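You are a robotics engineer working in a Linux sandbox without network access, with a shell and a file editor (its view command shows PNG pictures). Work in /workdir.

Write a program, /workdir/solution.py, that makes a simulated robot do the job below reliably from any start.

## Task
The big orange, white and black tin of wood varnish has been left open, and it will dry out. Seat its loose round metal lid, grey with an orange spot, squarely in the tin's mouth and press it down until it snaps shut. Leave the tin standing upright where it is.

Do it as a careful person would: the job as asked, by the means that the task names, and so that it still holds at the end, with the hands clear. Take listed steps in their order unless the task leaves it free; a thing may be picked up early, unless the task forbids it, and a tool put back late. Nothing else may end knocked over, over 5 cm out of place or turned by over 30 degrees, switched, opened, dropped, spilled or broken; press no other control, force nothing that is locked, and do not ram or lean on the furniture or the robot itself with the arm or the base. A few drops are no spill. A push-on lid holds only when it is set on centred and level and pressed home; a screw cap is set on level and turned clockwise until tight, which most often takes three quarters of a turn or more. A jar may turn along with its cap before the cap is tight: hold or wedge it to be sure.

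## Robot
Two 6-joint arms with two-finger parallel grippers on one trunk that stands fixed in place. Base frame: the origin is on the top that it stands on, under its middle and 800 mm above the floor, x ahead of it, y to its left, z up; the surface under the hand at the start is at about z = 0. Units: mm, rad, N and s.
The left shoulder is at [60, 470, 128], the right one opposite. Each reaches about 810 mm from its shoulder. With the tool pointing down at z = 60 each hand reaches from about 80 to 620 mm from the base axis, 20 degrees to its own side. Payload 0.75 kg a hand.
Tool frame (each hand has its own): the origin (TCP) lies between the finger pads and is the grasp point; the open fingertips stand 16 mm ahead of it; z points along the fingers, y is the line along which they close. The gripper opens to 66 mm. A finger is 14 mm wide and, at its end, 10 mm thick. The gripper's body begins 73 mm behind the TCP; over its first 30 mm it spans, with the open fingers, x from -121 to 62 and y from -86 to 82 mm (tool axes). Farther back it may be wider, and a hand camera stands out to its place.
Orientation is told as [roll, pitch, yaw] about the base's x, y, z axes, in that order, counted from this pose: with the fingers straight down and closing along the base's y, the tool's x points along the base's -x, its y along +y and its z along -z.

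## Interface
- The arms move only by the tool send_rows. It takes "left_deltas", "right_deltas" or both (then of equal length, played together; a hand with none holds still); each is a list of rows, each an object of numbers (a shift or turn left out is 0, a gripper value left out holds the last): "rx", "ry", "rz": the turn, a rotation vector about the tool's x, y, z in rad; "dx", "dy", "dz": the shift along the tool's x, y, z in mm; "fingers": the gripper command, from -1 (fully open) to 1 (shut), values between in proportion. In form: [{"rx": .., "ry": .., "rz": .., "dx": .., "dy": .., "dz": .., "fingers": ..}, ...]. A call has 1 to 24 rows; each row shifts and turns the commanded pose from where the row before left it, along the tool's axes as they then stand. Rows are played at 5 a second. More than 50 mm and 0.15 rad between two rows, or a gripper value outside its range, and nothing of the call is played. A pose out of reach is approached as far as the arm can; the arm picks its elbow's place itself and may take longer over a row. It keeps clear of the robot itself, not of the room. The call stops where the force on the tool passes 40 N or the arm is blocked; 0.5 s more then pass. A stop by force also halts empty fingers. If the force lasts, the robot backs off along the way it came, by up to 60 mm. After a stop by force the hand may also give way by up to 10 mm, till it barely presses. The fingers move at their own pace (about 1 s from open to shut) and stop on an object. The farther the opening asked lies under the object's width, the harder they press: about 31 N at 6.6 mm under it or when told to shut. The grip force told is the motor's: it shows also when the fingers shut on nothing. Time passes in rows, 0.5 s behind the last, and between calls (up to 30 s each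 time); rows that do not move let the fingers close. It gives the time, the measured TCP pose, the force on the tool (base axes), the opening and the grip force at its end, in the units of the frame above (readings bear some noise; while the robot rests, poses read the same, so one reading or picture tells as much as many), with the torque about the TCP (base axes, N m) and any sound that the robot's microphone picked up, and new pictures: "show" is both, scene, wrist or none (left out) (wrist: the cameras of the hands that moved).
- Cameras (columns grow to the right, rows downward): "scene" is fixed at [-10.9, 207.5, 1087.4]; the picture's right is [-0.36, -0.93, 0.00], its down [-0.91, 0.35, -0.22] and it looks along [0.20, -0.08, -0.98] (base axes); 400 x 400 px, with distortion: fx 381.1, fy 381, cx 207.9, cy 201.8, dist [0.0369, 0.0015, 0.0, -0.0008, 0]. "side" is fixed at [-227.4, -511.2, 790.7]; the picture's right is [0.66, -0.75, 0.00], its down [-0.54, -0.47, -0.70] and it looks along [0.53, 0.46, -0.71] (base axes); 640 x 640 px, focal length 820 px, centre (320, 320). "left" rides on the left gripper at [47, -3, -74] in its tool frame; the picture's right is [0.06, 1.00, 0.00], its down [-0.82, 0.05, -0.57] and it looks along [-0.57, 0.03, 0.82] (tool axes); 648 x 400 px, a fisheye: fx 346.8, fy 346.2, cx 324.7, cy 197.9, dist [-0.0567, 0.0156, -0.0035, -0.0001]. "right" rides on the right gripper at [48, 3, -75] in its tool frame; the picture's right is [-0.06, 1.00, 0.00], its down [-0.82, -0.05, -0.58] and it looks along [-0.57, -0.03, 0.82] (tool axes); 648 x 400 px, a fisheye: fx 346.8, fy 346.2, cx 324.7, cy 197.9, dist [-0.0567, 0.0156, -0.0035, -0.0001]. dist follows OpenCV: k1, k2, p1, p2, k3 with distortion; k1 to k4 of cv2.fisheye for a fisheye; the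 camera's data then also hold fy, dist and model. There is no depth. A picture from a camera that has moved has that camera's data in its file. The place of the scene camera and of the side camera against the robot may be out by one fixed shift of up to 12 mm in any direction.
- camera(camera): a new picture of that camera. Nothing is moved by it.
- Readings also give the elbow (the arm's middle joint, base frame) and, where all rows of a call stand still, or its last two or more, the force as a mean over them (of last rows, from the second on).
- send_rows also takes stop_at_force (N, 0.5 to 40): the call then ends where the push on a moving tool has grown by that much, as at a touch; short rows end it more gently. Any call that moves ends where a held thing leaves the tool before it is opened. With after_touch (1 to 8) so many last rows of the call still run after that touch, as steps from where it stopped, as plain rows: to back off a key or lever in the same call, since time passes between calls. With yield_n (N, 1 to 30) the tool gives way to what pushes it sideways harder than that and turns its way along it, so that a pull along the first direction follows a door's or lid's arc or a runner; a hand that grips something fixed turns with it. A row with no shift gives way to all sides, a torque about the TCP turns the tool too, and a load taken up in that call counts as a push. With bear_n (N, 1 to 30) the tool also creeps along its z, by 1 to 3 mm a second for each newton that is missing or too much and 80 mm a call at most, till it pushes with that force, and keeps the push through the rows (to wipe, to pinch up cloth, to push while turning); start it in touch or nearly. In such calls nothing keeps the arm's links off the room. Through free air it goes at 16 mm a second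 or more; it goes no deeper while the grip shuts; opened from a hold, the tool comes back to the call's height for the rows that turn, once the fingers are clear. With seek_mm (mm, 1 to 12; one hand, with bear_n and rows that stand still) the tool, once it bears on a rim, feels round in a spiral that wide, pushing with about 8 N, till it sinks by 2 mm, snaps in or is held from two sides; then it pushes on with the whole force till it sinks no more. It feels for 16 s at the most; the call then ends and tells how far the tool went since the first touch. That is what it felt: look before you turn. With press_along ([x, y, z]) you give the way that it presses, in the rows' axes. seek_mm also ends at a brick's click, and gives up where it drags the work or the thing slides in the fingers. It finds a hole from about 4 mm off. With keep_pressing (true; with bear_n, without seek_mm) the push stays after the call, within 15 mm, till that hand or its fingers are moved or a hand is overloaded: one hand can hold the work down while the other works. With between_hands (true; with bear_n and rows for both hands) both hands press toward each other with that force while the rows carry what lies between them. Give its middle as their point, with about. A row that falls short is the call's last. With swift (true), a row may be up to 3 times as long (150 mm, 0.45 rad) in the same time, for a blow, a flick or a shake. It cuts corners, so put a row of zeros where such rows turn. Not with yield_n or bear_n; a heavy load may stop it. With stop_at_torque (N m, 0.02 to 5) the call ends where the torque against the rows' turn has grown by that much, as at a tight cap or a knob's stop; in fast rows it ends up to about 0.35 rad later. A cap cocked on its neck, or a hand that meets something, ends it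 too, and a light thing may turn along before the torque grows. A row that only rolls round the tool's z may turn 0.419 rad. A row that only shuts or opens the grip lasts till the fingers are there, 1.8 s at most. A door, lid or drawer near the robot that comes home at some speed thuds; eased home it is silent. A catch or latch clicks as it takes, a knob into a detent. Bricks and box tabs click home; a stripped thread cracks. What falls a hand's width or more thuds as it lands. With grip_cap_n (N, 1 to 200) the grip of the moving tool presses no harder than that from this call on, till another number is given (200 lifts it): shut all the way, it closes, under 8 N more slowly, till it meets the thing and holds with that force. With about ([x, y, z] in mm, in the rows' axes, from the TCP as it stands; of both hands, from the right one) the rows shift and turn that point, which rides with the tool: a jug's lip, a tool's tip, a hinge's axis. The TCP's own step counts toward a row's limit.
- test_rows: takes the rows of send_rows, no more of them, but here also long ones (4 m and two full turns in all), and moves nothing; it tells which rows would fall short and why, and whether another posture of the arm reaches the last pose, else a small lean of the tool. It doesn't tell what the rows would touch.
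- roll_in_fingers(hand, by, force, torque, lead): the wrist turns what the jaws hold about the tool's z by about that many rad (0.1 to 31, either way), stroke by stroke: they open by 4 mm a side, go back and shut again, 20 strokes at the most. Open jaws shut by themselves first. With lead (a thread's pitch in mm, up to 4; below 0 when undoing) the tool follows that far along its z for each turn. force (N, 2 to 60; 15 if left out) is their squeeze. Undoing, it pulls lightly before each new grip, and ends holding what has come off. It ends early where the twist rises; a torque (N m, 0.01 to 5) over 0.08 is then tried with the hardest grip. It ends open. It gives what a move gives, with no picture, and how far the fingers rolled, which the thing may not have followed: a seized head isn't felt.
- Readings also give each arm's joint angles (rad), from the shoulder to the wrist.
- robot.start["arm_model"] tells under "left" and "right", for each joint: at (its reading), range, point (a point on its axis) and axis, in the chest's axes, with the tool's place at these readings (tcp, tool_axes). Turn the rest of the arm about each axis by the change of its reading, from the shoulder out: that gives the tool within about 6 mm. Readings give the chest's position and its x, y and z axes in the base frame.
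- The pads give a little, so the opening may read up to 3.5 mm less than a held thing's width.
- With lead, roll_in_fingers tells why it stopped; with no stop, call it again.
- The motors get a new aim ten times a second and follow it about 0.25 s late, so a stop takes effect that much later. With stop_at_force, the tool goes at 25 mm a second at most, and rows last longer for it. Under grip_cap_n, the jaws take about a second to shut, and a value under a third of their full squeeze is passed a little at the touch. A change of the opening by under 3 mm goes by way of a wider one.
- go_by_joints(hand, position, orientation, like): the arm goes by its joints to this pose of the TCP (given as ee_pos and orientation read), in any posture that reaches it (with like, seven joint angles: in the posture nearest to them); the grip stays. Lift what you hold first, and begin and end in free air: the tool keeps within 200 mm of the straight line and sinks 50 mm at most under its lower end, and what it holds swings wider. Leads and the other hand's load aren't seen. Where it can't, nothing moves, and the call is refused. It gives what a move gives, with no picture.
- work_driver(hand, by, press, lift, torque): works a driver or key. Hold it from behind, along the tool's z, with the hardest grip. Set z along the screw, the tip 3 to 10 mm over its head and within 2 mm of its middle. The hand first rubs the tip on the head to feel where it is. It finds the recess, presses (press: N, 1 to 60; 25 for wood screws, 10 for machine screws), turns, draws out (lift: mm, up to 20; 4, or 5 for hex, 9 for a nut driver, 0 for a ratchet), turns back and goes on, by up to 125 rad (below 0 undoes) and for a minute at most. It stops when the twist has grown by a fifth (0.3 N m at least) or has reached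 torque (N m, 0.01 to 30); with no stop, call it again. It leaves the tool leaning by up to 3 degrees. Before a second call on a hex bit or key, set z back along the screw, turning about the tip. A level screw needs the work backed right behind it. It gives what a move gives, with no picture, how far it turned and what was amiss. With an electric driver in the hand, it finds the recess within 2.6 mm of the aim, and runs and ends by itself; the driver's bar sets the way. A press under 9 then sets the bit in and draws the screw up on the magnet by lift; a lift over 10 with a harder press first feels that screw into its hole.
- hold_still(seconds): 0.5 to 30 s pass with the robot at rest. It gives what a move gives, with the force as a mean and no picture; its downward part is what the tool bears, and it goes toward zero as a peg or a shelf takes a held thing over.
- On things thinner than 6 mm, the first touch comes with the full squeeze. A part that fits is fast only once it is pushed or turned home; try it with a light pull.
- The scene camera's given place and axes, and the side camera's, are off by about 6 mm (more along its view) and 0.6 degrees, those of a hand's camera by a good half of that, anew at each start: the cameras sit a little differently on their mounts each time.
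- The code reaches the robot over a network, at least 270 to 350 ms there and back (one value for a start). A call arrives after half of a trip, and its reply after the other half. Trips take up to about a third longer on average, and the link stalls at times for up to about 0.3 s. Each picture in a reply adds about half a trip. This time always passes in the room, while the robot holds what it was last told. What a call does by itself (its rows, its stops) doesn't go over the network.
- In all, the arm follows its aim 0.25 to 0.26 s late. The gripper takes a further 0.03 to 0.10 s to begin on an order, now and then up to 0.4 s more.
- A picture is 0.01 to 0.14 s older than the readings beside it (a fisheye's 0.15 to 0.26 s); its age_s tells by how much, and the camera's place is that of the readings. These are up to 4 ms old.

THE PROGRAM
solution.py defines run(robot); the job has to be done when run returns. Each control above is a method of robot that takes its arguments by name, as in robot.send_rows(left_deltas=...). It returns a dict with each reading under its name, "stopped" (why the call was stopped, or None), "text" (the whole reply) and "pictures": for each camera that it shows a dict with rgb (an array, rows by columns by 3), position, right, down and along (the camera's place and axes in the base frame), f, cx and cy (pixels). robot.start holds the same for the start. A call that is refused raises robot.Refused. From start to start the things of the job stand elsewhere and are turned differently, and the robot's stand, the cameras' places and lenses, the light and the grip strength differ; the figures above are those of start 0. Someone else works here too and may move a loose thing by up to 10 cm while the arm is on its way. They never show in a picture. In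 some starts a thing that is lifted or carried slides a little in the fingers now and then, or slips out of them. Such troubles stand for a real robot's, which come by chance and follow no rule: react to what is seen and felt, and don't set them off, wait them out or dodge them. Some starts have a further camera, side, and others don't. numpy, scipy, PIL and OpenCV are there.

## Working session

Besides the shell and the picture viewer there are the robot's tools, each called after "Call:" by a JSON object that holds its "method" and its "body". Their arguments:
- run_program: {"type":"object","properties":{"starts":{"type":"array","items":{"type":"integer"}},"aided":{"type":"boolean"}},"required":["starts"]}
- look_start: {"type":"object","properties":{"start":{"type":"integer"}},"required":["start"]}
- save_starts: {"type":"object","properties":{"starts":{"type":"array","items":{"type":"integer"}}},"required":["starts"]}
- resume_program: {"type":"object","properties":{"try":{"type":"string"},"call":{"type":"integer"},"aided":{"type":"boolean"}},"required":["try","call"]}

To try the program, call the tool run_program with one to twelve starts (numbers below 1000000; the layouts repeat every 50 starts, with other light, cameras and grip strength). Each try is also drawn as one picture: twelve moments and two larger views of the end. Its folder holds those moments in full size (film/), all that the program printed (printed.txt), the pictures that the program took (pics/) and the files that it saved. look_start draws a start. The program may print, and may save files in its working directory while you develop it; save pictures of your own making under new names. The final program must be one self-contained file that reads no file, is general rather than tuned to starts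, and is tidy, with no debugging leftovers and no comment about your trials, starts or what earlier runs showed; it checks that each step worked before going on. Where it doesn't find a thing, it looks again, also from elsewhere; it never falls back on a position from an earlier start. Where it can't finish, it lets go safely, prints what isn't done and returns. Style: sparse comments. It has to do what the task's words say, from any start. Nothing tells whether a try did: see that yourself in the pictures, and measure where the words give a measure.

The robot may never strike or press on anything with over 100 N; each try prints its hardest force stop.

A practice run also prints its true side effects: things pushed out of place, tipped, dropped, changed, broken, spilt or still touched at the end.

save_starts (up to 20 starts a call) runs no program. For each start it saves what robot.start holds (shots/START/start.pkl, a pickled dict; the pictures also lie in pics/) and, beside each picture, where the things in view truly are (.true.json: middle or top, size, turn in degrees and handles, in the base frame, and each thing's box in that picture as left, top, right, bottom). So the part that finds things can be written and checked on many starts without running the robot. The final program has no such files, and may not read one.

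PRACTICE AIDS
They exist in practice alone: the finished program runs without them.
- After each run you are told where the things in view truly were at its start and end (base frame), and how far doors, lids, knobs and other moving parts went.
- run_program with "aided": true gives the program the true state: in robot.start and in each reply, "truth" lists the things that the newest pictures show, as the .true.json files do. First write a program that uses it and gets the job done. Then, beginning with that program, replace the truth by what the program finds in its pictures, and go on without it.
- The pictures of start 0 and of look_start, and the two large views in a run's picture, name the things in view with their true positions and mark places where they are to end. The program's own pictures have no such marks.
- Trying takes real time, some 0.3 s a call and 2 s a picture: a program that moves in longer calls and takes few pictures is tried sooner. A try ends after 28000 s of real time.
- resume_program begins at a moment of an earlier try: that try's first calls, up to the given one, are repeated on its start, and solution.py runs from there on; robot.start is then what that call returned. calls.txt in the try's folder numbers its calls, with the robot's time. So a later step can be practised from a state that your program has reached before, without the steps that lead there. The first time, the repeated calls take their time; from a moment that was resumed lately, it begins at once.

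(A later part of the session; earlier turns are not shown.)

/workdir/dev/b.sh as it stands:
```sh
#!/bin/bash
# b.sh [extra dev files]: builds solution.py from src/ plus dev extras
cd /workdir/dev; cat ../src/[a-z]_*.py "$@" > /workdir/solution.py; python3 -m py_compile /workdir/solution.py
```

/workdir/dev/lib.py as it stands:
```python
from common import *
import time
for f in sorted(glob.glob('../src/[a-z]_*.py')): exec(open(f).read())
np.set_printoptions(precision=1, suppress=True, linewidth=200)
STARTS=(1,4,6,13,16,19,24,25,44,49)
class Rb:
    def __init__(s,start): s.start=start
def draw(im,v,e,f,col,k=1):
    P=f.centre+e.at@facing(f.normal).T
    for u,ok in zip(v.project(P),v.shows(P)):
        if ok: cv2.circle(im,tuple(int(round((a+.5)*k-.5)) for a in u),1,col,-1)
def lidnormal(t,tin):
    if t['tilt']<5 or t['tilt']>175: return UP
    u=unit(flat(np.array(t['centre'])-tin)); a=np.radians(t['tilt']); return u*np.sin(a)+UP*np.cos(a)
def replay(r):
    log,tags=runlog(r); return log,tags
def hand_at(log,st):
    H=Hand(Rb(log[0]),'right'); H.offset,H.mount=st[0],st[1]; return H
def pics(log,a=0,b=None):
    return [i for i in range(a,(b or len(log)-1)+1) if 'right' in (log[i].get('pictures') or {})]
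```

Call:
{"method": "run_program", "body": {"starts": [20001,20106,20209,20314,20422,20530,20637,20739,20844,20948,21019,21145], "aided": false}}

```text
start 20001: the program ran to its end; ended at 173 s after 56 calls; force stops 0; side effects: none; picture: runs/035_start20001/film.png
truly, at the start (base frame, mm): wood varnish tin middle [204.0, -254.0, 59.0], turned -124.0 degrees; plywood offcut middle [410.0, 495.0, 5.0], turned -145.0 degrees; model table middle [310.0, 325.0, 51.0], turned 172.0 degrees; plywood offcut middle [385.0, 550.0, 5.0], turned 160.0 degrees; paint mixing cup middle [260.0, 435.0, 23.0], turned 180.0 degrees; beeswax block middle [275.0, 540.0, 11.0], turned -85.0 degrees; battery charger middle [520.0, 550.0, 14.0], turned -90.0 degrees; model stool middle [480.0, 290.0, 38.0], turned -168.0 degrees; sanding block middle [425.0, 660.0, 15.0], turned -176.0 degrees; sponge middle [275.0, 655.0, 16.0]; battery charger plug middle [628.0, 665.0, 78.0], turned -90.0 degrees; charging lead middle [603.0, 310.0, 2.0]; blue art brush middle [430.0, 205.0, 5.0], turned -3.0 degrees; rinsing glass middle [265.0, 205.0, 46.0], turned 180.0 degrees; small wooden chair middle [627.0, -531.0, 165.0], turned 174.0 degrees; red art brush middle [425.0, 165.0, 5.0], turned 3.0 degrees
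truly, at the end (base frame, mm): wood varnish tin middle [207.0, -260.0, 59.0], turned -126.0 degrees; model table middle [310.0, 325.0, 51.0], turned 172.0 degrees; lid middle [207.0, -260.0, 119.0], turned 130.0 degrees; paint mixing cup middle [260.0, 435.0, 23.0], turned 180.0 degrees; beeswax block middle [275.0, 540.0, 11.0], turned -85.0 degrees; plywood offcut middle [410.0, 495.0, 5.0], turned -145.0 degrees; plywood offcut middle [385.0, 550.0, 5.0], turned 160.0 degrees; small wooden chair middle [627.0, -531.0, 165.0], turned 174.0 degrees; model stool middle [480.0, 290.0, 38.0], turned -168.0 degrees; sponge middle [275.0, 655.0, 16.0]; rinsing glass middle [265.0, 205.0, 46.0], turned 180.0 degrees; battery charger middle [520.0, 550.0, 14.0], turned -90.0 degrees; sanding block middle [425.0, 660.0, 15.0], turned -176.0 degrees; turntable plate middle [623.0, -541.0, 72.0], turned to 0.0 degrees (shut 0.0, open 90.0); blue art brush middle [430.0, 205.0, 5.0], turned -3.0 degrees; red art brush middle [425.0, 165.0, 5.0], turned 3.0 degrees
truly, parts that move: turntable plate turns from 0 (shut) to 90 (open) degrees: 0 at the start, 0 to 0 on the way, 0 at the end; teach arm fore link turns from 0 (shut) to 100 (open) degrees: 0 at the start, 0 to 0 on the way, 0 at the end; teach arm upper link turns from 0 (shut) to 60 (open) degrees: -0 at the start, -0 to -0 on the way, -0 at the end; teach arm hand turns from 0 (shut) to 110 (open) degrees: 0 at the start, 0 to 0 on the way, 0 at the end; teach arm swivel turns from 0 (shut) to -45 (open) degrees: -0 at the start, -0 to -0 on the way, -0 at the end
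The lid is shut.

start 20106: the program ran to its end; ended at 104 s after 36 calls; force stops 0; side effects: none; picture: runs/035_start20106/film.png
truly, at the start (base frame, mm): wood varnish tin middle [158.0, -78.0, 59.0], turned 62.0 degrees; model table middle [310.0, 375.0, 51.0], turned 172.0 degrees; plywood offcut middle [410.0, 545.0, 5.0], turned -145.0 degrees; model stool middle [480.0, 340.0, 38.0], turned -168.0 degrees; paint mixing cup middle [260.0, 485.0, 23.0], turned -180.0 degrees; plywood offcut middle [385.0, 600.0, 5.0], turned 160.0 degrees; beeswax block middle [275.0, 590.0, 11.0], turned -85.0 degrees; battery charger middle [520.0, 600.0, 14.0], turned -90.0 degrees; blue art brush middle [430.0, 255.0, 5.0], turned -3.0 degrees; rinsing glass middle [265.0, 255.0, 46.0], turned 180.0 degrees; sanding block middle [425.0, 710.0, 15.0], turned -176.0 degrees; charging lead middle [602.0, 360.0, 2.0]; lid middle [200.0, -105.0, 119.0], turned 180.0 degrees; sponge middle [275.0, 705.0, 16.0]; red art brush middle [425.0, 215.0, 5.0], turned 3.0 degrees; lid of the red paint middle [430.0, 145.0, 45.0], turned 180.0 degrees
truly, at the end (base frame, mm): wood varnish tin middle [154.0, -73.0, 59.0], turned 60.0 degrees; model table middle [310.0, 375.0, 51.0], turned 172.0 degrees; paint mixing cup middle [260.0, 485.0, 23.0], turned -180.0 degrees; model stool middle [480.0, 340.0, 38.0], turned -168.0 degrees; beeswax block middle [275.0, 590.0, 11.0], turned -85.0 degrees; plywood offcut middle [410.0, 545.0, 5.0], turned -145.0 degrees; rinsing glass middle [265.0, 255.0, 46.0], turned 180.0 degrees; plywood offcut middle [385.0, 600.0, 5.0], turned 160.0 degrees; small wooden chair middle [627.0, -481.0, 165.0], turned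 174.0 degrees; blue art brush middle [430.0, 255.0, 5.0], turned -3.0 degrees; sponge middle [275.0, 705.0, 16.0]; battery charger middle [520.0, 600.0, 14.0], turned -90.0 degrees; turntable plate middle [624.0, -491.0, 72.0], turned to 0.0 degrees (shut 0.0, open 90.0); lid of the green paint middle [270.0, 145.0, 45.0], turned 180.0 degrees; lid of the blue paint middle [350.0, 145.0, 45.0], turned 180.0 degrees; red art brush middle [425.0, 215.0, 5.0], turned 3.0 degrees
truly, parts that move: turntable plate turns from 0 (shut) to 90 (open) degrees: 0 at the start, 0 to 0 on the way, 0 at the end; teach arm fore link turns from 0 (shut) to 100 (open) degrees: 0 at the start, 0 to 0 on the way, 0 at the end; teach arm upper link turns from 0 (shut) to 60 (open) degrees: -0 at the start, -0 to -0 on the way, -0 at the end; teach arm hand turns from 0 (shut) to 110 (open) degrees: 0 at the start, 0 to 0 on the way, 0 at the end
The lid is shut.

start 20209: the program ran to its end; ended at 237 s after 89 calls; force stops 0; side effects: none; picture: runs/035_start20209/film.png
truly, at the start (base frame, mm): wood varnish tin middle [166.0, -93.0, 59.0], turned 70.0 degrees; model table middle [310.0, 325.0, 51.0], turned 172.0 degrees; plywood offcut middle [410.0, 495.0, 5.0], turned -145.0 degrees; plywood offcut middle [385.0, 550.0, 5.0], turned 160.0 degrees; paint mixing cup middle [260.0, 435.0, 23.0], turned 180.0 degrees; model stool middle [480.0, 290.0, 38.0], turned -168.0 degrees; beeswax block middle [275.0, 540.0, 11.0], turned -85.0 degrees; battery charger middle [520.0, 550.0, 14.0], turned -90.0 degrees; lid middle [242.0, -209.0, 2.0], turned -105.0 degrees; sanding block middle [425.0, 660.0, 15.0], turned -176.0 degrees; sponge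 middle [275.0, 655.0, 16.0]; battery charger plug middle [628.0, 665.0, 78.0], turned -90.0 degrees; teach arm fore link middle [554.0, -118.0, 90.0], turned to 0.0 degrees (shut 0.0, open 100.0); teach arm upper link middle [563.0, -92.0, 127.0], turned to -0.0 degrees (shut 0.0, open 60.0); small wooden chair middle [627.0, -531.0, 165.0], turned 174.0 degrees; charging lead middle [603.0, 310.0, 2.0]
truly, at the end (base frame, mm): wood varnish tin middle [164.0, -97.0, 59.0], turned 74.0 degrees; model table middle [310.0, 325.0, 51.0], turned 172.0 degrees; paint mixing cup middle [260.0, 435.0, 23.0], turned 180.0 degrees; beeswax block middle [275.0, 540.0, 11.0], turned -85.0 degrees; plywood offcut middle [410.0, 495.0, 5.0], turned -145.0 degrees; plywood offcut middle [385.0, 550.0, 5.0], turned 160.0 degrees; model stool middle [480.0, 290.0, 38.0], turned -168.0 degrees; sponge middle [275.0, 655.0, 16.0]; small wooden chair middle [627.0, -531.0, 165.0], turned 174.0 degrees; rinsing glass middle [265.0, 205.0, 46.0], turned 180.0 degrees; battery charger middle [520.0, 550.0, 14.0], turned -90.0 degrees; sanding block middle [425.0, 660.0, 15.0], turned -176.0 degrees; turntable plate middle [623.0, -541.0, 72.0], turned to 0.0 degrees (shut 0.0, open 90.0); lid middle [164.0, -97.0, 119.0], turned -116.0 degrees; blue art brush middle [430.0, 205.0, 5.0], turned -3.0 degrees; red art brush middle [425.0, 165.0, 5.0], turned 3.0 degrees
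truly, parts that move: teach arm fore link turns from 0 (shut) to 100 (open) degrees: 0 at the start, 0 to 0 on the way, 0 at the end; teach arm upper link turns from 0 (shut) to 60 (open) degrees: -0 at the start, -0 to -0 on the way, -0 at the end; turntable plate turns from 0 (shut) to 90 (open) degrees: 0 at the start, 0 to 0 on the way, 0 at the end; teach arm hand turns from 0 (shut) to 110 (open) degrees: 0 at the start, 0 to 0 on the way, 0 at the end
The lid is shut.

start 20314: the program ran to its end; ended at 180 s after 59 calls; force stops 0; side effects: none; picture: runs/035_start20314/film.png
truly, at the start (base frame, mm): wood varnish tin middle [158.0, -190.0, 59.0], turned -92.0 degrees; model table middle [310.0, 375.0, 51.0], turned 172.0 degrees; model stool middle [480.0, 340.0, 38.0], turned -168.0 degrees; plywood offcut middle [410.0, 545.0, 5.0], turned -145.0 degrees; paint mixing cup middle [260.0, 485.0, 23.0], turned -180.0 degrees; plywood offcut middle [385.0, 600.0, 5.0], turned 160.0 degrees; beeswax block middle [275.0, 590.0, 11.0], turned -85.0 degrees; battery charger middle [520.0, 600.0, 14.0], turned -90.0 degrees; blue art brush middle [430.0, 255.0, 5.0], turned -3.0 degrees; rinsing glass middle [265.0, 255.0, 46.0], turned 180.0 degrees; charging lead middle [602.0, 360.0, 2.0]; sanding block middle [425.0, 710.0, 15.0], turned -176.0 degrees; red art brush middle [425.0, 215.0, 5.0], turned 3.0 degrees; sponge middle [275.0, 705.0, 16.0]; battery charger cord middle [574.0, 692.0, 11.0]; battery charger plug middle [628.0, 715.0, 78.0], turned -90.0 degrees
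truly, at the end (base frame, mm): wood varnish tin middle [158.0, -190.0, 59.0], turned -92.0 degrees; model table middle [310.0, 375.0, 51.0], turned 172.0 degrees; paint mixing cup middle [260.0, 485.0, 23.0], turned -180.0 degrees; model stool middle [480.0, 340.0, 38.0], turned -168.0 degrees; beeswax block middle [275.0, 590.0, 11.0], turned -85.0 degrees; plywood offcut middle [410.0, 545.0, 5.0], turned -145.0 degrees; rinsing glass middle [265.0, 255.0, 46.0], turned 180.0 degrees; lid middle [158.0, -190.0, 119.0], turned -173.0 degrees; small wooden chair middle [627.0, -481.0, 165.0], turned 174.0 degrees; plywood offcut middle [385.0, 600.0, 5.0], turned 160.0 degrees; blue art brush middle [430.0, 255.0, 5.0], turned -3.0 degrees; turntable plate middle [624.0, -491.0, 72.0], turned to 0.0 degrees (shut 0.0, open 90.0); sponge middle [275.0, 705.0, 16.0]; battery charger middle [520.0, 600.0, 14.0], turned -90.0 degrees; lid of the green paint middle [270.0, 145.0, 45.0], turned 180.0 degrees; lid of the blue paint middle [350.0, 145.0, 45.0], turned 180.0 degrees
truly, parts that move: turntable plate turns from 0 (shut) to 90 (open) degrees: 0 at the start, 0 to 0 on the way, 0 at the end; teach arm fore link turns from 0 (shut) to 100 (open) degrees: 0 at the start, 0 to 0 on the way, 0 at the end; teach arm upper link turns from 0 (shut) to 60 (open) degrees: -0 at the start, -0 to -0 on the way, -0 at the end; teach arm hand turns from 0 (shut) to 110 (open) degrees: 0 at the start, 0 to 0 on the way, 0 at the end
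The lid is shut.

start 20422: the program ran to its end; ended at 111 s after 36 calls; force stops 0; side effects: none; picture: runs/035_start20422/film.png
truly, at the start (base frame, mm): wood varnish tin middle [178.0, -172.0, 59.0], turned -93.0 degrees; plywood offcut middle [410.0, 495.0, 5.0], turned -145.0 degrees; model table middle [310.0, 325.0, 51.0], turned 172.0 degrees; plywood offcut middle [385.0, 550.0, 5.0], turned 160.0 degrees; paint mixing cup middle [260.0, 435.0, 23.0], turned -180.0 degrees; beeswax block middle [275.0, 540.0, 11.0], turned -85.0 degrees; battery charger middle [520.0, 550.0, 14.0], turned -90.0 degrees; model stool middle [480.0, 290.0, 38.0], turned -168.0 degrees; sanding block middle [425.0, 660.0, 15.0], turned -176.0 degrees; sponge middle [275.0, 655.0, 16.0]; battery charger cord middle [574.0, 642.0, 11.0]; battery charger plug middle [628.0, 665.0, 78.0], turned -90.0 degrees; charging lead middle [602.0, 310.0, 2.0]; blue art brush middle [430.0, 205.0, 5.0], turned -3.0 degrees; lid middle [200.0, -155.0, 119.0], turned 180.0 degrees; rinsing glass middle [265.0, 205.0, 46.0], turned 180.0 degrees
truly, at the end (base frame, mm): wood varnish tin middle [178.0, -172.0, 59.0], turned -93.0 degrees; model table middle [310.0, 325.0, 51.0], turned 172.0 degrees; paint mixing cup middle [260.0, 435.0, 23.0], turned -180.0 degrees; beeswax block middle [275.0, 540.0, 11.0], turned -85.0 degrees; plywood offcut middle [410.0, 495.0, 5.0], turned -145.0 degrees; plywood offcut middle [385.0, 550.0, 5.0], turned 160.0 degrees; model stool middle [480.0, 290.0, 38.0], turned -168.0 degrees; lid middle [178.0, -172.0, 119.0], turned 177.0 degrees; small wooden chair middle [627.0, -531.0, 165.0], turned 174.0 degrees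; sponge middle [275.0, 655.0, 16.0]; rinsing glass middle [265.0, 205.0, 46.0], turned 180.0 degrees; battery charger middle [520.0, 550.0, 14.0], turned -90.0 degrees; sanding block middle [425.0, 660.0, 15.0], turned -176.0 degrees; turntable plate middle [624.0, -541.0, 72.0], turned to 0.0 degrees (shut 0.0, open 90.0); blue art brush middle [430.0, 205.0, 5.0], turned -3.0 degrees; red art brush middle [425.0, 165.0, 5.0], turned 3.0 degrees
truly, parts that move: turntable plate turns from 0 (shut) to 90 (open) degrees: 0 at the start, 0 to 0 on the way, 0 at the end; teach arm fore link turns from 0 (shut) to 100 (open) degrees: 0 at the start, 0 to 0 on the way, 0 at the end; teach arm upper link turns from 0 (shut) to 60 (open) degrees: -0 at the start, -0 to -0 on the way, -0 at the end; teach arm hand turns from 0 (shut) to 110 (open) degrees: 0 at the start, 0 to 0 on the way, 0 at the end; teach arm swivel turns from 0 (shut) to -45 (open) degrees: -0 at the start, -0 to -0 on the way, -0 at the end
The lid is shut.

start 20530: the program ran to its end; ended at 277 s after 96 calls; force stops 0; side effects: none; picture: runs/035_start20530/film.png
truly, at the start (base frame, mm): wood varnish tin middle [141.0, 43.0, 59.0], turned -18.0 degrees; lid of the blue paint middle [350.0, 145.0, 45.0], turned 180.0 degrees; lid of the green paint middle [270.0, 145.0, 45.0], turned 180.0 degrees; lid of the red paint middle [430.0, 145.0, 45.0], turned 180.0 degrees; red elbow wire middle [557.0, -52.0, 147.0]; pot of blue paint middle [350.0, 145.0, 24.0], turned 180.0 degrees; green elbow wire middle [557.0, -51.0, 142.0]; pot of green paint middle [270.0, 145.0, 24.0], turned 180.0 degrees; lid middle [200.0, -105.0, 2.0], turned 180.0 degrees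; teach arm upper link middle [563.0, -42.0, 127.0], turned to -0.0 degrees (shut 0.0, open 60.0); rinsing glass middle [265.0, 255.0, 46.0], turned 180.0 degrees; teach arm fore link middle [554.0, -68.0, 90.0], turned to 0.0 degrees (shut 0.0, open 100.0); pot of red paint middle [430.0, 145.0, 24.0], turned 180.0 degrees; model table middle [310.0, 375.0, 51.0], turned 172.0 degrees; red art brush middle [425.0, 215.0, 5.0], turned 3.0 degrees; teach arm hand middle [549.0, -51.0, 38.0], turned to 0.0 degrees (shut 0.0, open 110.0)
truly, at the end (base frame, mm): wood varnish tin middle [138.0, 41.0, 59.0], turned -18.0 degrees; model table middle [310.0, 375.0, 51.0], turned 172.0 degrees; paint mixing cup middle [260.0, 485.0, 23.0], turned 180.0 degrees; model stool middle [480.0, 340.0, 38.0], turned -168.0 degrees; plywood offcut middle [410.0, 545.0, 5.0], turned -145.0 degrees; plywood offcut middle [385.0, 600.0, 5.0], turned 160.0 degrees; rinsing glass middle [265.0, 255.0, 46.0], turned 180.0 degrees; small wooden chair middle [627.0, -481.0, 165.0], turned 174.0 degrees; battery charger middle [520.0, 600.0, 14.0], turned -90.0 degrees; blue art brush middle [430.0, 255.0, 5.0], turned -3.0 degrees; turntable plate middle [623.0, -491.0, 72.0], turned to 0.0 degrees (shut 0.0, open 90.0); sanding block middle [425.0, 710.0, 15.0], turned -176.0 degrees; red art brush middle [425.0, 215.0, 5.0], turned 3.0 degrees; lid of the blue paint middle [350.0, 145.0, 45.0], turned 180.0 degrees; lid of the green paint middle [270.0, 145.0, 45.0], turned 180.0 degrees; lid of the red paint middle [430.0, 145.0, 45.0], turned 180.0 degrees
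truly, parts that move: teach arm upper link turns from 0 (shut) to 60 (open) degrees: -0 at the start, -0 to -0 on the way, -0 at the end; teach arm fore link turns from 0 (shut) to 100 (open) degrees: 0 at the start, 0 to 0 on the way, 0 at the end; teach arm hand turns from 0 (shut) to 110 (open) degrees: 0 at the start, 0 to 0 on the way, 0 at the end; teach arm swivel turns from 0 (shut) to -45 (open) degrees: -0 at the start, -0 to -0 on the way, -0 at the end; turntable plate turns from 0 (shut) to 90 (open) degrees: 0 at the start, 0 to 0 on the way, 0 at the end
The lid is shut.

start 20637: the program ran to its end; ended at 217 s after 85 calls; force stops 0; side effects: none; picture: runs/035_start20637/film.png
truly, at the start (base frame, mm): wood varnish tin middle [143.0, -37.0, 59.0], turned -175.0 degrees; lid of the blue paint middle [350.0, 195.0, 45.0], turned 180.0 degrees; lid of the green paint middle [270.0, 195.0, 45.0], turned 180.0 degrees; lid of the red paint middle [430.0, 195.0, 45.0], turned 180.0 degrees; red elbow wire middle [557.0, -2.0, 147.0]; green elbow wire middle [557.0, -1.0, 142.0]; pot of blue paint middle [350.0, 195.0, 24.0], turned 180.0 degrees; teach arm upper link middle [563.0, 8.0, 127.0], turned to -0.0 degrees (shut 0.0, open 60.0); pot of green paint middle [270.0, 195.0, 24.0], turned 180.0 degrees; pot of red paint middle [430.0, 195.0, 24.0], turned 180.0 degrees; teach arm fore link middle [554.0, -18.0, 90.0], turned to 0.0 degrees (shut 0.0, open 100.0); lid middle [288.0, -70.0, 2.0], turned -28.0 degrees; stirring stick middle [480.0, 145.0, 2.0], turned -4.0 degrees; small wooden chair middle [627.0, -431.0, 165.0], turned 174.0 degrees; teach arm swivel middle [587.0, 33.0, 85.0], turned to -0.0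 degrees (shut 0.0, open -45.0); teach arm hand middle [549.0, -1.0, 38.0], turned to 0.0 degrees (shut 0.0, open 110.0)
truly, at the end (base frame, mm): wood varnish tin middle [142.0, -36.0, 59.0], turned -175.0 degrees; model table middle [310.0, 425.0, 51.0], turned 172.0 degrees; paint mixing cup middle [260.0, 535.0, 23.0], turned 180.0 degrees; model stool middle [480.0, 390.0, 38.0], turned -168.0 degrees; rinsing glass middle [265.0, 305.0, 46.0], turned 180.0 degrees; plywood offcut middle [410.0, 595.0, 5.0], turned -145.0 degrees; beeswax block middle [275.0, 640.0, 11.0], turned -85.0 degrees; small wooden chair middle [627.0, -431.0, 165.0], turned 174.0 degrees; blue art brush middle [430.0, 305.0, 5.0], turned -3.0 degrees; plywood offcut middle [385.0, 650.0, 5.0], turned 160.0 degrees; lid of the green paint middle [270.0, 195.0, 45.0], turned 180.0 degrees; lid of the blue paint middle [350.0, 195.0, 45.0], turned 180.0 degrees; red art brush middle [425.0, 265.0, 5.0], turned 3.0 degrees; lid of the red paint middle [430.0, 195.0, 45.0], turned 180.0 degrees; pot of green paint middle [270.0, 195.0, 24.0], turned 180.0 degrees; pot of blue paint middle [350.0, 195.0, 24.0], turned 180.0 degrees
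truly, parts that move: teach arm upper link turns from 0 (shut) to 60 (open) degrees: -0 at the start, -0 to -0 on the way, -0 at the end; teach arm fore link turns from 0 (shut) to 100 (open) degrees: 0 at the start, 0 to 0 on the way, 0 at the end; teach arm swivel turns from 0 (shut) to -45 (open) degrees: -0 at the start, -0 to -0 on the way, -0 at the end; teach arm hand turns from 0 (shut) to 110 (open) degrees: 0 at the start, 0 to 0 on the way, 0 at the end; turntable plate turns from 0 (shut) to 90 (open) degrees: 0 at the start, 0 to 0 on the way, 0 at the end
The lid is shut.

start 20739: the program ran to its end; ended at 211 s after 86 calls; force stops 0; side effects: none; picture: runs/035_start20739/film.png
truly, at the start (base frame, mm): wood varnish tin middle [74.0, -250.0, 59.0], turned -56.0 degrees; sanding block middle [425.0, 510.0, 15.0], turned -176.0 degrees; plywood offcut middle [385.0, 400.0, 5.0], turned 160.0 degrees; sponge middle [275.0, 505.0, 16.0]; battery charger plug middle [628.0, 515.0, 78.0], turned -90.0 degrees; battery charger middle [520.0, 400.0, 14.0], turned -90.0 degrees; plywood offcut middle [410.0, 345.0, 5.0], turned -145.0 degrees; beeswax block middle [275.0, 390.0, 11.0], turned -85.0 degrees; battery charger cord middle [574.0, 492.0, 11.0]; paint mixing cup middle [260.0, 285.0, 23.0], turned -180.0 degrees; lid middle [200.0, -305.0, 2.0], turned 180.0 degrees; model table middle [310.0, 175.0, 51.0], turned 172.0 degrees; teach arm fore link middle [554.0, -267.0, 90.0], turned to 0.0 degrees (shut 0.0, open 100.0); teach arm upper link middle [563.0, -242.0, 127.0], turned to -0.0 degrees (shut 0.0, open 60.0); small wooden chair middle [627.0, -681.0, 165.0], turned 174.0 degrees; teach arm hand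 middle [549.0, -251.0, 38.0], turned to 0.0 degrees (shut 0.0, open 110.0)
truly, at the end (base frame, mm): wood varnish tin middle [71.0, -247.0, 59.0], turned -51.0 degrees; sponge middle [275.0, 505.0, 16.0]; beeswax block middle [275.0, 390.0, 11.0], turned -85.0 degrees; plywood offcut middle [385.0, 400.0, 5.0], turned 160.0 degrees; sanding block middle [425.0, 510.0, 15.0], turned -176.0 degrees; paint mixing cup middle [260.0, 285.0, 23.0], turned -180.0 degrees; plywood offcut middle [410.0, 345.0, 5.0], turned -145.0 degrees; model table middle [310.0, 175.0, 51.0], turned 172.0 degrees; battery charger middle [520.0, 400.0, 14.0], turned -90.0 degrees; lid middle [72.0, -248.0, 119.0], turned -153.0 degrees; teach arm fore link middle [554.0, -267.0, 90.0], turned to 0.0 degrees (shut 0.0, open 100.0); teach arm upper link middle [563.0, -242.0, 127.0], turned to -0.0 degrees (shut 0.0, open 60.0); battery charger plug middle [628.0, 515.0, 78.0], turned -90.0 degrees; battery charger cord middle [574.0, 492.0, 11.0]; small wooden chair middle [627.0, -681.0, 165.0], turned 174.0 degrees; teach arm hand middle [549.0, -251.0, 38.0], turned to 0.0 degrees (shut 0.0, open 110.0)
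truly, parts that move: teach arm fore link turns from 0 (shut) to 100 (open) degrees: 0 at the start, 0 to 0 on the way, 0 at the end; teach arm upper link turns from 0 (shut) to 60 (open) degrees: -0 at the start, -0 to -0 on the way, -0 at the end; teach arm hand turns from 0 (shut) to 110 (open) degrees: 0 at the start, 0 to 0 on the way, 0 at the end; teach arm swivel turns from 0 (shut) to -45 (open) degrees: -0 at the start, -0 to -0 on the way, -0 at the end
The lid is shut.

start 20844: the program ran to its end; ended at 112 s after 41 calls; force stops 0; side effects: none; picture: runs/035_start20844/film.png
truly, at the start (base frame, mm): wood varnish tin middle [198.0, -147.0, 59.0], turned -131.0 degrees; model table middle [310.0, 325.0, 51.0], turned 172.0 degrees; plywood offcut middle [410.0, 495.0, 5.0], turned -145.0 degrees; plywood offcut middle [385.0, 550.0, 5.0], turned 160.0 degrees; paint mixing cup middle [260.0, 435.0, 23.0], turned 180.0 degrees; model stool middle [480.0, 290.0, 38.0], turned -168.0 degrees; beeswax block middle [275.0, 540.0, 11.0], turned -85.0 degrees; battery charger middle [520.0, 550.0, 14.0], turned -90.0 degrees; lid middle [200.0, -155.0, 119.0], turned 180.0 degrees; sanding block middle [425.0, 660.0, 15.0], turned -176.0 degrees; sponge middle [275.0, 655.0, 16.0]; battery charger plug middle [628.0, 665.0, 78.0], turned -90.0 degrees; battery charger cord middle [574.0, 642.0, 11.0]; small wooden chair middle [627.0, -531.0, 165.0], turned 174.0 degrees; charging lead middle [603.0, 310.0, 2.0]; blue art brush middle [430.0, 205.0, 5.0], turned -3.0 degrees
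truly, at the end (base frame, mm): wood varnish tin middle [197.0, -150.0, 59.0], turned -128.0 degrees; model table middle [310.0, 325.0, 51.0], turned 172.0 degrees; paint mixing cup middle [260.0, 435.0, 23.0], turned 180.0 degrees; beeswax block middle [275.0, 540.0, 11.0], turned -85.0 degrees; plywood offcut middle [410.0, 495.0, 5.0], turned -145.0 degrees; plywood offcut middle [385.0, 550.0, 5.0], turned 160.0 degrees; model stool middle [480.0, 290.0, 38.0], turned -168.0 degrees; sponge middle [275.0, 655.0, 16.0]; small wooden chair middle [627.0, -531.0, 165.0], turned 174.0 degrees; lid middle [199.0, -152.0, 119.0], turned -178.0 degrees; rinsing glass middle [265.0, 205.0, 46.0], turned 180.0 degrees; battery charger middle [520.0, 550.0, 14.0], turned -90.0 degrees; sanding block middle [425.0, 660.0, 15.0], turned -176.0 degrees; turntable plate middle [623.0, -541.0, 72.0], turned to 0.0 degrees (shut 0.0, open 90.0); blue art brush middle [430.0, 205.0, 5.0], turned -3.0 degrees; red art brush middle [425.0, 165.0, 5.0], turned 3.0 degrees
truly, parts that move: teach arm fore link turns from 0 (shut) to 100 (open) degrees: 0 at the start, 0 to 0 on the way, 0 at the end; turntable plate turns from 0 (shut) to 90 (open) degrees: 0 at the start, 0 to 0 on the way, 0 at the end; teach arm upper link turns from 0 (shut) to 60 (open) degrees: -0 at the start, -0 to -0 on the way, -0 at the end; teach arm hand turns from 0 (shut) to 110 (open) degrees: 0 at the start, 0 to 0 on the way, 0 at the end; teach arm swivel turns from 0 (shut) to -45 (open) degrees: -0 at the start, -0 to -0 on the way, -0 at the end
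The lid is shut.

start 20948: the program ran to its end; ended at 242 s after 93 calls; force stops 0; side effects: none; picture: runs/035_start20948/film.png
truly, at the start (base frame, mm): wood varnish tin middle [177.0, -30.0, 59.0], turned 114.0 degrees; lid of the blue paint middle [350.0, 145.0, 45.0], turned 180.0 degrees; lid of the green paint middle [270.0, 145.0, 45.0], turned 180.0 degrees; lid of the red paint middle [430.0, 145.0, 45.0], turned 180.0 degrees; pot of blue paint middle [350.0, 145.0, 24.0], turned 180.0 degrees; pot of green paint middle [270.0, 145.0, 24.0], turned 180.0 degrees; pot of red paint middle [430.0, 145.0, 24.0], turned 180.0 degrees; stirring stick middle [480.0, 95.0, 2.0], turned -4.0 degrees; rinsing glass middle [265.0, 255.0, 46.0], turned 180.0 degrees; red elbow wire middle [557.0, -52.0, 147.0]; green elbow wire middle [557.0, -50.0, 142.0]; red art brush middle [425.0, 215.0, 5.0], turned 3.0 degrees; teach arm upper link middle [563.0, -42.0, 127.0], turned to -0.0 degrees (shut 0.0, open 60.0); blue art brush middle [430.0, 255.0, 5.0], turned -3.0 degrees; teach arm fore link middle [554.0, -67.0, 90.0], turned to 0.0 degrees (shut 0.0, open 100.0); teach arm swivel middle [587.0, -17.0, 85.0], turned to -0.0 degrees (shut 0.0, open -45.0)
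truly, at the end (base frame, mm): wood varnish tin middle [174.0, -33.0, 59.0], turned 111.0 degrees; model table middle [310.0, 375.0, 51.0], turned 172.0 degrees; paint mixing cup middle [260.0, 485.0, 23.0], turned -180.0 degrees; model stool middle [480.0, 340.0, 38.0], turned -168.0 degrees; beeswax block middle [275.0, 590.0, 11.0], turned -85.0 degrees; plywood offcut middle [410.0, 545.0, 5.0], turned -145.0 degrees; rinsing glass middle [265.0, 255.0, 46.0], turned 180.0 degrees; plywood offcut middle [385.0, 600.0, 5.0], turned 160.0 degrees; small wooden chair middle [627.0, -481.0, 165.0], turned 174.0 degrees; sponge middle [275.0, 705.0, 16.0]; blue art brush middle [430.0, 255.0, 5.0], turned -3.0 degrees; lid of the green paint middle [270.0, 145.0, 45.0], turned 180.0 degrees; turntable plate middle [624.0, -491.0, 72.0], turned to 0.0 degrees (shut 0.0, open 90.0); lid of the blue paint middle [350.0, 145.0, 45.0], turned 180.0 degrees; red art brush middle [425.0, 215.0, 5.0], turned 3.0 degrees; sanding block middle [425.0, 710.0, 15.0], turned -176.0 degrees
truly, parts that move: teach arm upper link turns from 0 (shut) to 60 (open) degrees: -0 at the start, -0 to -0 on the way, -0 at the end; teach arm fore link turns from 0 (shut) to 100 (open) degrees: 0 at the start, 0 to 0 on the way, 0 at the end; teach arm swivel turns from 0 (shut) to -45 (open) degrees: -0 at the start, -0 to -0 on the way, -0 at the end; teach arm hand turns from 0 (shut) to 110 (open) degrees: 0 at the start, 0 to 0 on the way, 0 at the end; turntable plate turns from 0 (shut) to 90 (open) degrees: 0 at the start, 0 to 0 on the way, 0 at the end
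The lid is shut.

start 21019: the program ran to its end; ended at 204 s after 82 calls; force stops 0; side effects: none; picture: runs/035_start21019/film.png
truly, at the start (base frame, mm): wood varnish tin middle [60.0, -211.0, 59.0], turned -141.0 degrees; plywood offcut middle [410.0, 445.0, 5.0], turned -145.0 degrees; plywood offcut middle [385.0, 500.0, 5.0], turned 160.0 degrees; model table middle [310.0, 275.0, 51.0], turned 172.0 degrees; battery charger middle [520.0, 500.0, 14.0], turned -90.0 degrees; beeswax block middle [275.0, 490.0, 11.0], turned -85.0 degrees; sanding block middle [425.0, 610.0, 15.0], turned -176.0 degrees; paint mixing cup middle [260.0, 385.0, 23.0], turned -180.0 degrees; sponge middle [275.0, 605.0, 16.0]; model stool middle [480.0, 240.0, 38.0], turned -168.0 degrees; battery charger plug middle [628.0, 615.0, 78.0], turned -90.0 degrees; lid middle [200.0, -205.0, 2.0], turned 180.0 degrees; battery charger cord middle [574.0, 592.0, 11.0]; charging lead middle [602.0, 260.0, 2.0]; teach arm fore link middle [554.0, -167.0, 90.0], turned to 0.0 degrees (shut 0.0, open 100.0); teach arm upper link middle [563.0, -142.0, 127.0], turned to -0.0 degrees (shut 0.0, open 60.0)
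truly, at the end (base frame, mm): wood varnish tin middle [51.0, -208.0, 59.0], turned -135.0 degrees; model table middle [310.0, 275.0, 51.0], turned 172.0 degrees; paint mixing cup middle [260.0, 385.0, 23.0], turned -180.0 degrees; beeswax block middle [275.0, 490.0, 11.0], turned -85.0 degrees; plywood offcut middle [385.0, 500.0, 5.0], turned 160.0 degrees; plywood offcut middle [410.0, 445.0, 5.0], turned -145.0 degrees; sponge middle [275.0, 605.0, 16.0]; sanding block middle [425.0, 610.0, 15.0], turned -176.0 degrees; small wooden chair middle [627.0, -581.0, 165.0], turned 174.0 degrees; battery charger middle [520.0, 500.0, 14.0], turned -90.0 degrees; model stool middle [480.0, 240.0, 38.0], turned -168.0 degrees; lid middle [51.0, -208.0, 119.0], turned 161.0 degrees; rinsing glass middle [265.0, 155.0, 46.0], turned 180.0 degrees; turntable plate middle [624.0, -591.0, 72.0], turned to 0.0 degrees (shut 0.0, open 90.0); teach arm fore link middle [554.0, -167.0, 90.0], turned to 0.0 degrees (shut 0.0, open 100.0); battery charger plug middle [628.0, 615.0, 78.0], turned -90.0 degrees
truly, parts that move: teach arm fore link turns from 0 (shut) to 100 (open) degrees: 0 at the start, 0 to 0 on the way, 0 at the end; teach arm upper link turns from 0 (shut) to 60 (open) degrees: -0 at the start, -0 to -0 on the way, -0 at the end; turntable plate turns from 0 (shut) to 90 (open) degrees: 0 at the start, 0 to 0 on the way, 0 at the end; teach arm hand turns from 0 (shut) to 110 (open) degrees: 0 at the start, 0 to 0 on the way, 0 at the end
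The lid is shut.

start 21145: the program ran to its end; ended at 196 s after 67 calls; force stops 0; side effects: none; picture: runs/035_start21145/film.png
truly, at the start (base frame, mm): wood varnish tin middle [117.0, -78.0, 59.0], turned 98.0 degrees; model table middle [310.0, 375.0, 51.0], turned 172.0 degrees; plywood offcut middle [410.0, 545.0, 5.0], turned -145.0 degrees; model stool middle [480.0, 340.0, 38.0], turned -168.0 degrees; paint mixing cup middle [260.0, 485.0, 23.0], turned 180.0 degrees; plywood offcut middle [385.0, 600.0, 5.0], turned 160.0 degrees; beeswax block middle [275.0, 590.0, 11.0], turned -85.0 degrees; battery charger middle [520.0, 600.0, 14.0], turned -90.0 degrees; blue art brush middle [430.0, 255.0, 5.0], turned -3.0 degrees; rinsing glass middle [265.0, 255.0, 46.0], turned 180.0 degrees; sanding block middle [425.0, 710.0, 15.0], turned -176.0 degrees; charging lead middle [603.0, 360.0, 2.0]; sponge middle [275.0, 705.0, 16.0]; red art brush middle [425.0, 215.0, 5.0], turned 3.0 degrees; battery charger cord middle [574.0, 692.0, 11.0]; lid of the red paint middle [430.0, 145.0, 45.0], turned 180.0 degrees
truly, at the end (base frame, mm): wood varnish tin middle [116.0, -72.0, 59.0], turned 100.0 degrees; model table middle [310.0, 375.0, 51.0], turned 172.0 degrees; paint mixing cup middle [260.0, 485.0, 23.0], turned 180.0 degrees; model stool middle [480.0, 340.0, 38.0], turned -168.0 degrees; beeswax block middle [275.0, 590.0, 11.0], turned -85.0 degrees; plywood offcut middle [410.0, 545.0, 5.0], turned -145.0 degrees; rinsing glass middle [265.0, 255.0, 46.0], turned 180.0 degrees; small wooden chair middle [627.0, -481.0, 165.0], turned 174.0 degrees; plywood offcut middle [385.0, 600.0, 5.0], turned 160.0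 degrees; turntable plate middle [623.0, -491.0, 72.0], turned to 0.0 degrees (shut 0.0, open 90.0); blue art brush middle [430.0, 255.0, 5.0], turned -3.0 degrees; sponge middle [275.0, 705.0, 16.0]; battery charger middle [520.0, 600.0, 14.0], turned -90.0 degrees; lid of the green paint middle [270.0, 145.0, 45.0], turned 180.0 degrees; lid of the blue paint middle [350.0, 145.0, 45.0], turned 180.0 degrees; red art brush middle [425.0, 215.0, 5.0], turned 3.0 degrees
truly, parts that move: turntable plate turns from 0 (shut) to 90 (open) degrees: 0 at the start, 0 to 0 on the way, 0 at the end; teach arm fore link turns from 0 (shut) to 100 (open) degrees: 0 at the start, 0 to 0 on the way, 0 at the end; teach arm upper link turns from 0 (shut) to 60 (open) degrees: -0 at the start, -0 to -0 on the way, -0 at the end; teach arm hand turns from 0 (shut) to 110 (open) degrees: 0 at the start, 0 to 0 on the way, 0 at the end
The lid is shut.
```

```bash
cd /workdir/runs/035_start20844 && ls . film pics | head -60; cut -c1-330 calls.txt | tail -26
```

```text
.:
calls.txt
film
film.png
pics
printed.txt
solution.py

film:
00_0s.png
01_12s.png
02_18s.png
03_41s.png
04_48s.png
05_60s.png
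06_69s.png
07_80s.png
08_86s.png
09_99s.png
10_106s.png
11_112s.png

pics:
000_left.json
000_left.png
000_right.json
000_right.png
000_scene.json
000_scene.png
000_side.json
000_side.png
003_scene.json
003_scene.png
004_right.json
004_right.png
006_right.json
006_right.png
008_right.json
008_right.png
009_right.json
009_right.png
011_right.json
011_right.png
012_right.json
012_right.png
016_right.json
016_right.png
025_right.json
025_right.png
026_right.json
026_right.png
043_right.json
043_right.png
044_right.json
044_right.png
053_right.json
053_right.png
16 60.2 s send_rows
17 61.7 s send_rows
18 65.2 s send_rows
19 68.5 s send_rows
20 72.8 s send_rows
21 73.8 s send_rows
22 74.8 s send_rows
23 75.8 s send_rows
24 76.8 s send_rows
25 77.8 s send_rows
26 78.9 s send_rows
27 80.0 s send_rows
28 81.0 s send_rows
29 82.4 s send_rows
30 84.5 s send_rows
31 85.5 s send_rows
32 88.2 s send_rows
33 91.5 s send_rows
34 93.8 s send_rows
35 95.6 s send_rows
36 98.7 s send_rows
37 99.9 s send_rows
38 101.7 s send_rows
39 103.2 s send_rows
40 105.7 s send_rows
41 112.3 s send_rows
```

View /workdir/runs/035_start20844/film.png

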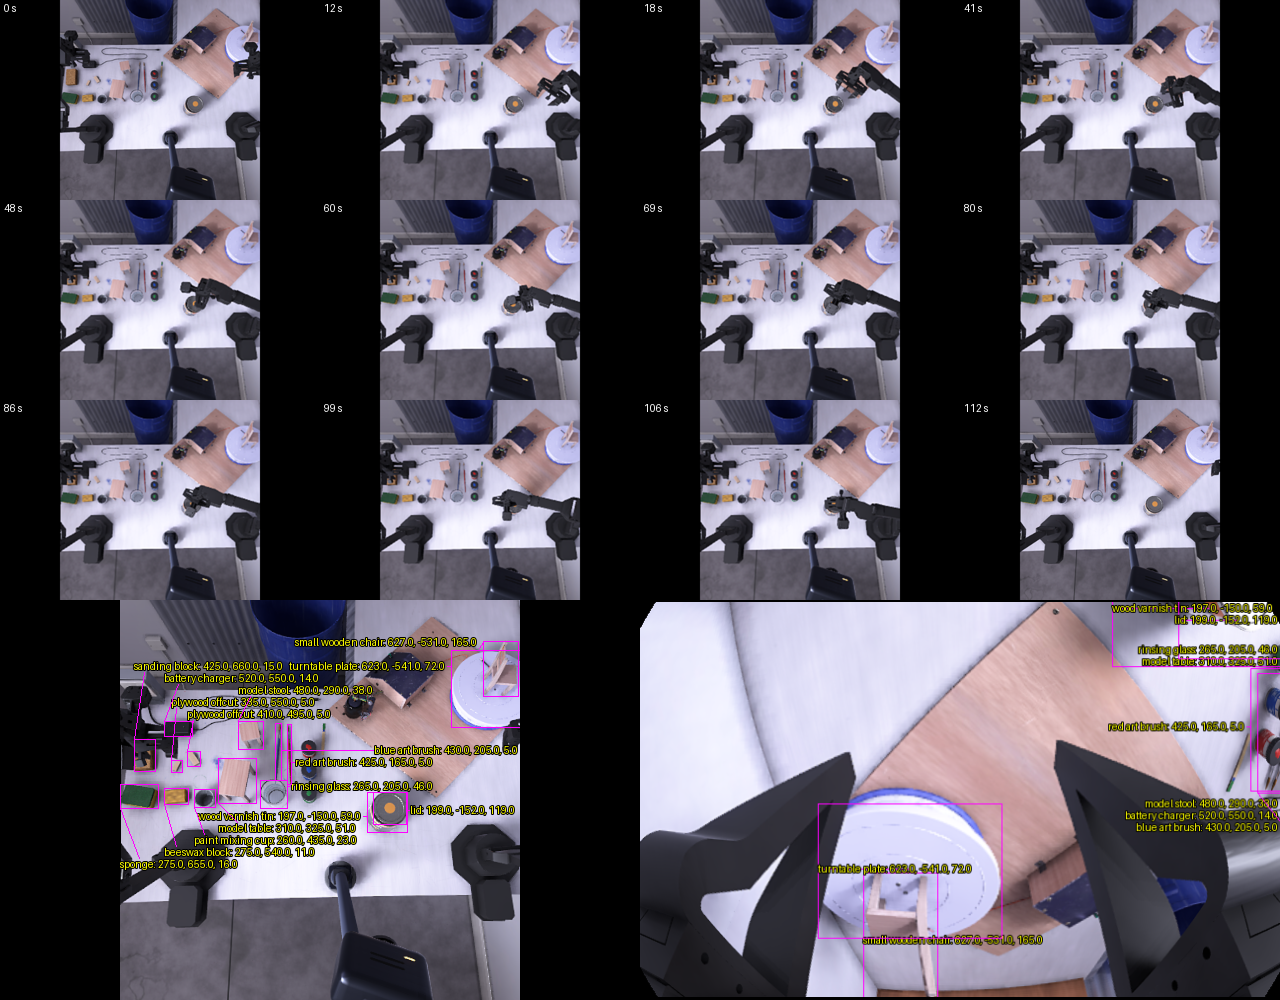

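```bash
cd /workdir/dev && ./b.sh spy.py; cat tr.py; cat cs.py
```

```text
from lib import *
import sys
# tr.py run stage [nth]: trace of a stage
r,stage=sys.argv[1:3]; log,tags=runlog(r)
for t in [t for t in tags if t[0]==stage][int(sys.argv[3]) if len(sys.argv)>3 else 0:][:1]:
    mv=lambda s: sum(np.abs(np.subtract(log[i][s+'_ee_pos'],log[t[1]-1].get(s+'_ee_pos',log[0][s+'_ee_pos']))).sum() for i in range(t[1],t[2]+1) if s+'_ee_pos' in log[i])
    S=max(('left','right'),key=mv)
    H=Hand(Rb(log[0]),S); H.offset,H.mount=t[3][0],t[3][1]; T0=np.array(truth(log,'wood varnish tin',t[1])['centre']); L0=np.array(truth(log,'lid',t[1])['centre'])
    T1=np.array(truth(log,'wood varnish tin',t[2]+1)['centre'])
    u=unit(flat(T0-L0)) if apart(T0,L0)>2.5 else unit(T1-T0) if apart(T0,T1)>3 else np.array([1.,0,0]); v=np.cross(UP,u); M=np.array([u,v,UP]); O=flat(T0)
    print(S,'u',u,'tin',T0,'mine',t[3][2])
    for i in range(t[1],t[2]+1):
        rep=log[i]
        if 'right_ee_pos' not in rep: continue
        p,R=H.pose(rep); th={x['name']:x for x in rep.get('truth') or []}; L=th.get('lid'); T=th.get('wood varnish tin')
        print(i,'%.1f'%rep['time_s'],'tip',M@(p+R@TIP-flat(t[3][2])),'z',(M@R[:,2]*57.3)[:2],'x',(M@R[:,0])[:2],'op %.1f f %.0f'%(rep[S+'_opening'],rep[S+'_finger_force']),'F',M@rep[S+'_ft_force'],'| L',*((M@(L['centre']-O),L['tilt']) if L else ()),'T',*((M@(T['centre']-O),T.get('tilt')) if T else ()))
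from lib import *
import sys
for r in sorted(sum([glob.glob('../runs/%s*'%a) for a in sys.argv[1:]],[])):
    r=r.split('/')[-1]
    try: log,tags=runlog(r)
    except Exception: continue
    for t in tags:
        if t[0]!='centre' or t[2]-t[1]<3: continue
        mv=lambda s: np.ptp([log[i][s+'_ee_pos'] for i in range(t[1],t[2]+1) if s+'_ee_pos' in log[i]],axis=0).sum()
        S=max(('left','right'),key=mv); H=Hand(Rb(log[0]),S); H.offset=t[3][0]
        i=[k for k in range(t[1],t[2]+1) if S in (log[k].get('pictures') or {})][-1]+3
        L0,T0=(np.array(truth(log,n,t[1])['centre']) for n in('lid','wood varnish tin')); u=unit(flat(T0-L0))
        L1,T1=(np.array(truth(log,n,t[2]+3)['centre']) for n in('lid','wood varnish tin'))
        L2,T2=(np.array(truth(log,n)['centre']) for n in('lid','wood varnish tin'))
        (p0,R0),(p,R)=H.pose(log[i-1]),H.pose(log[i]); snap=[k-i for k in range(t[1],t[2]+1) if log[k].get('heard')]
        print(r[:3],r[9:],S[0],'SNAP' if snap else '    ','x.u %+.1f'%(R[:,0]@u),'z %.1f dz %+.1f'%((p+R@TIP)[2],(p+R@TIP-p0-R0@TIP)[2]),'off0 %2.0f'%apart(L0,T0),'after %.1f end %.1f'%(apart(L1,T1),apart(L2,T2)),'tin %2.0f'%apart(T0,T1),'Fz %+.0f'%(log[i][S+'_ft_force'][2]))
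```

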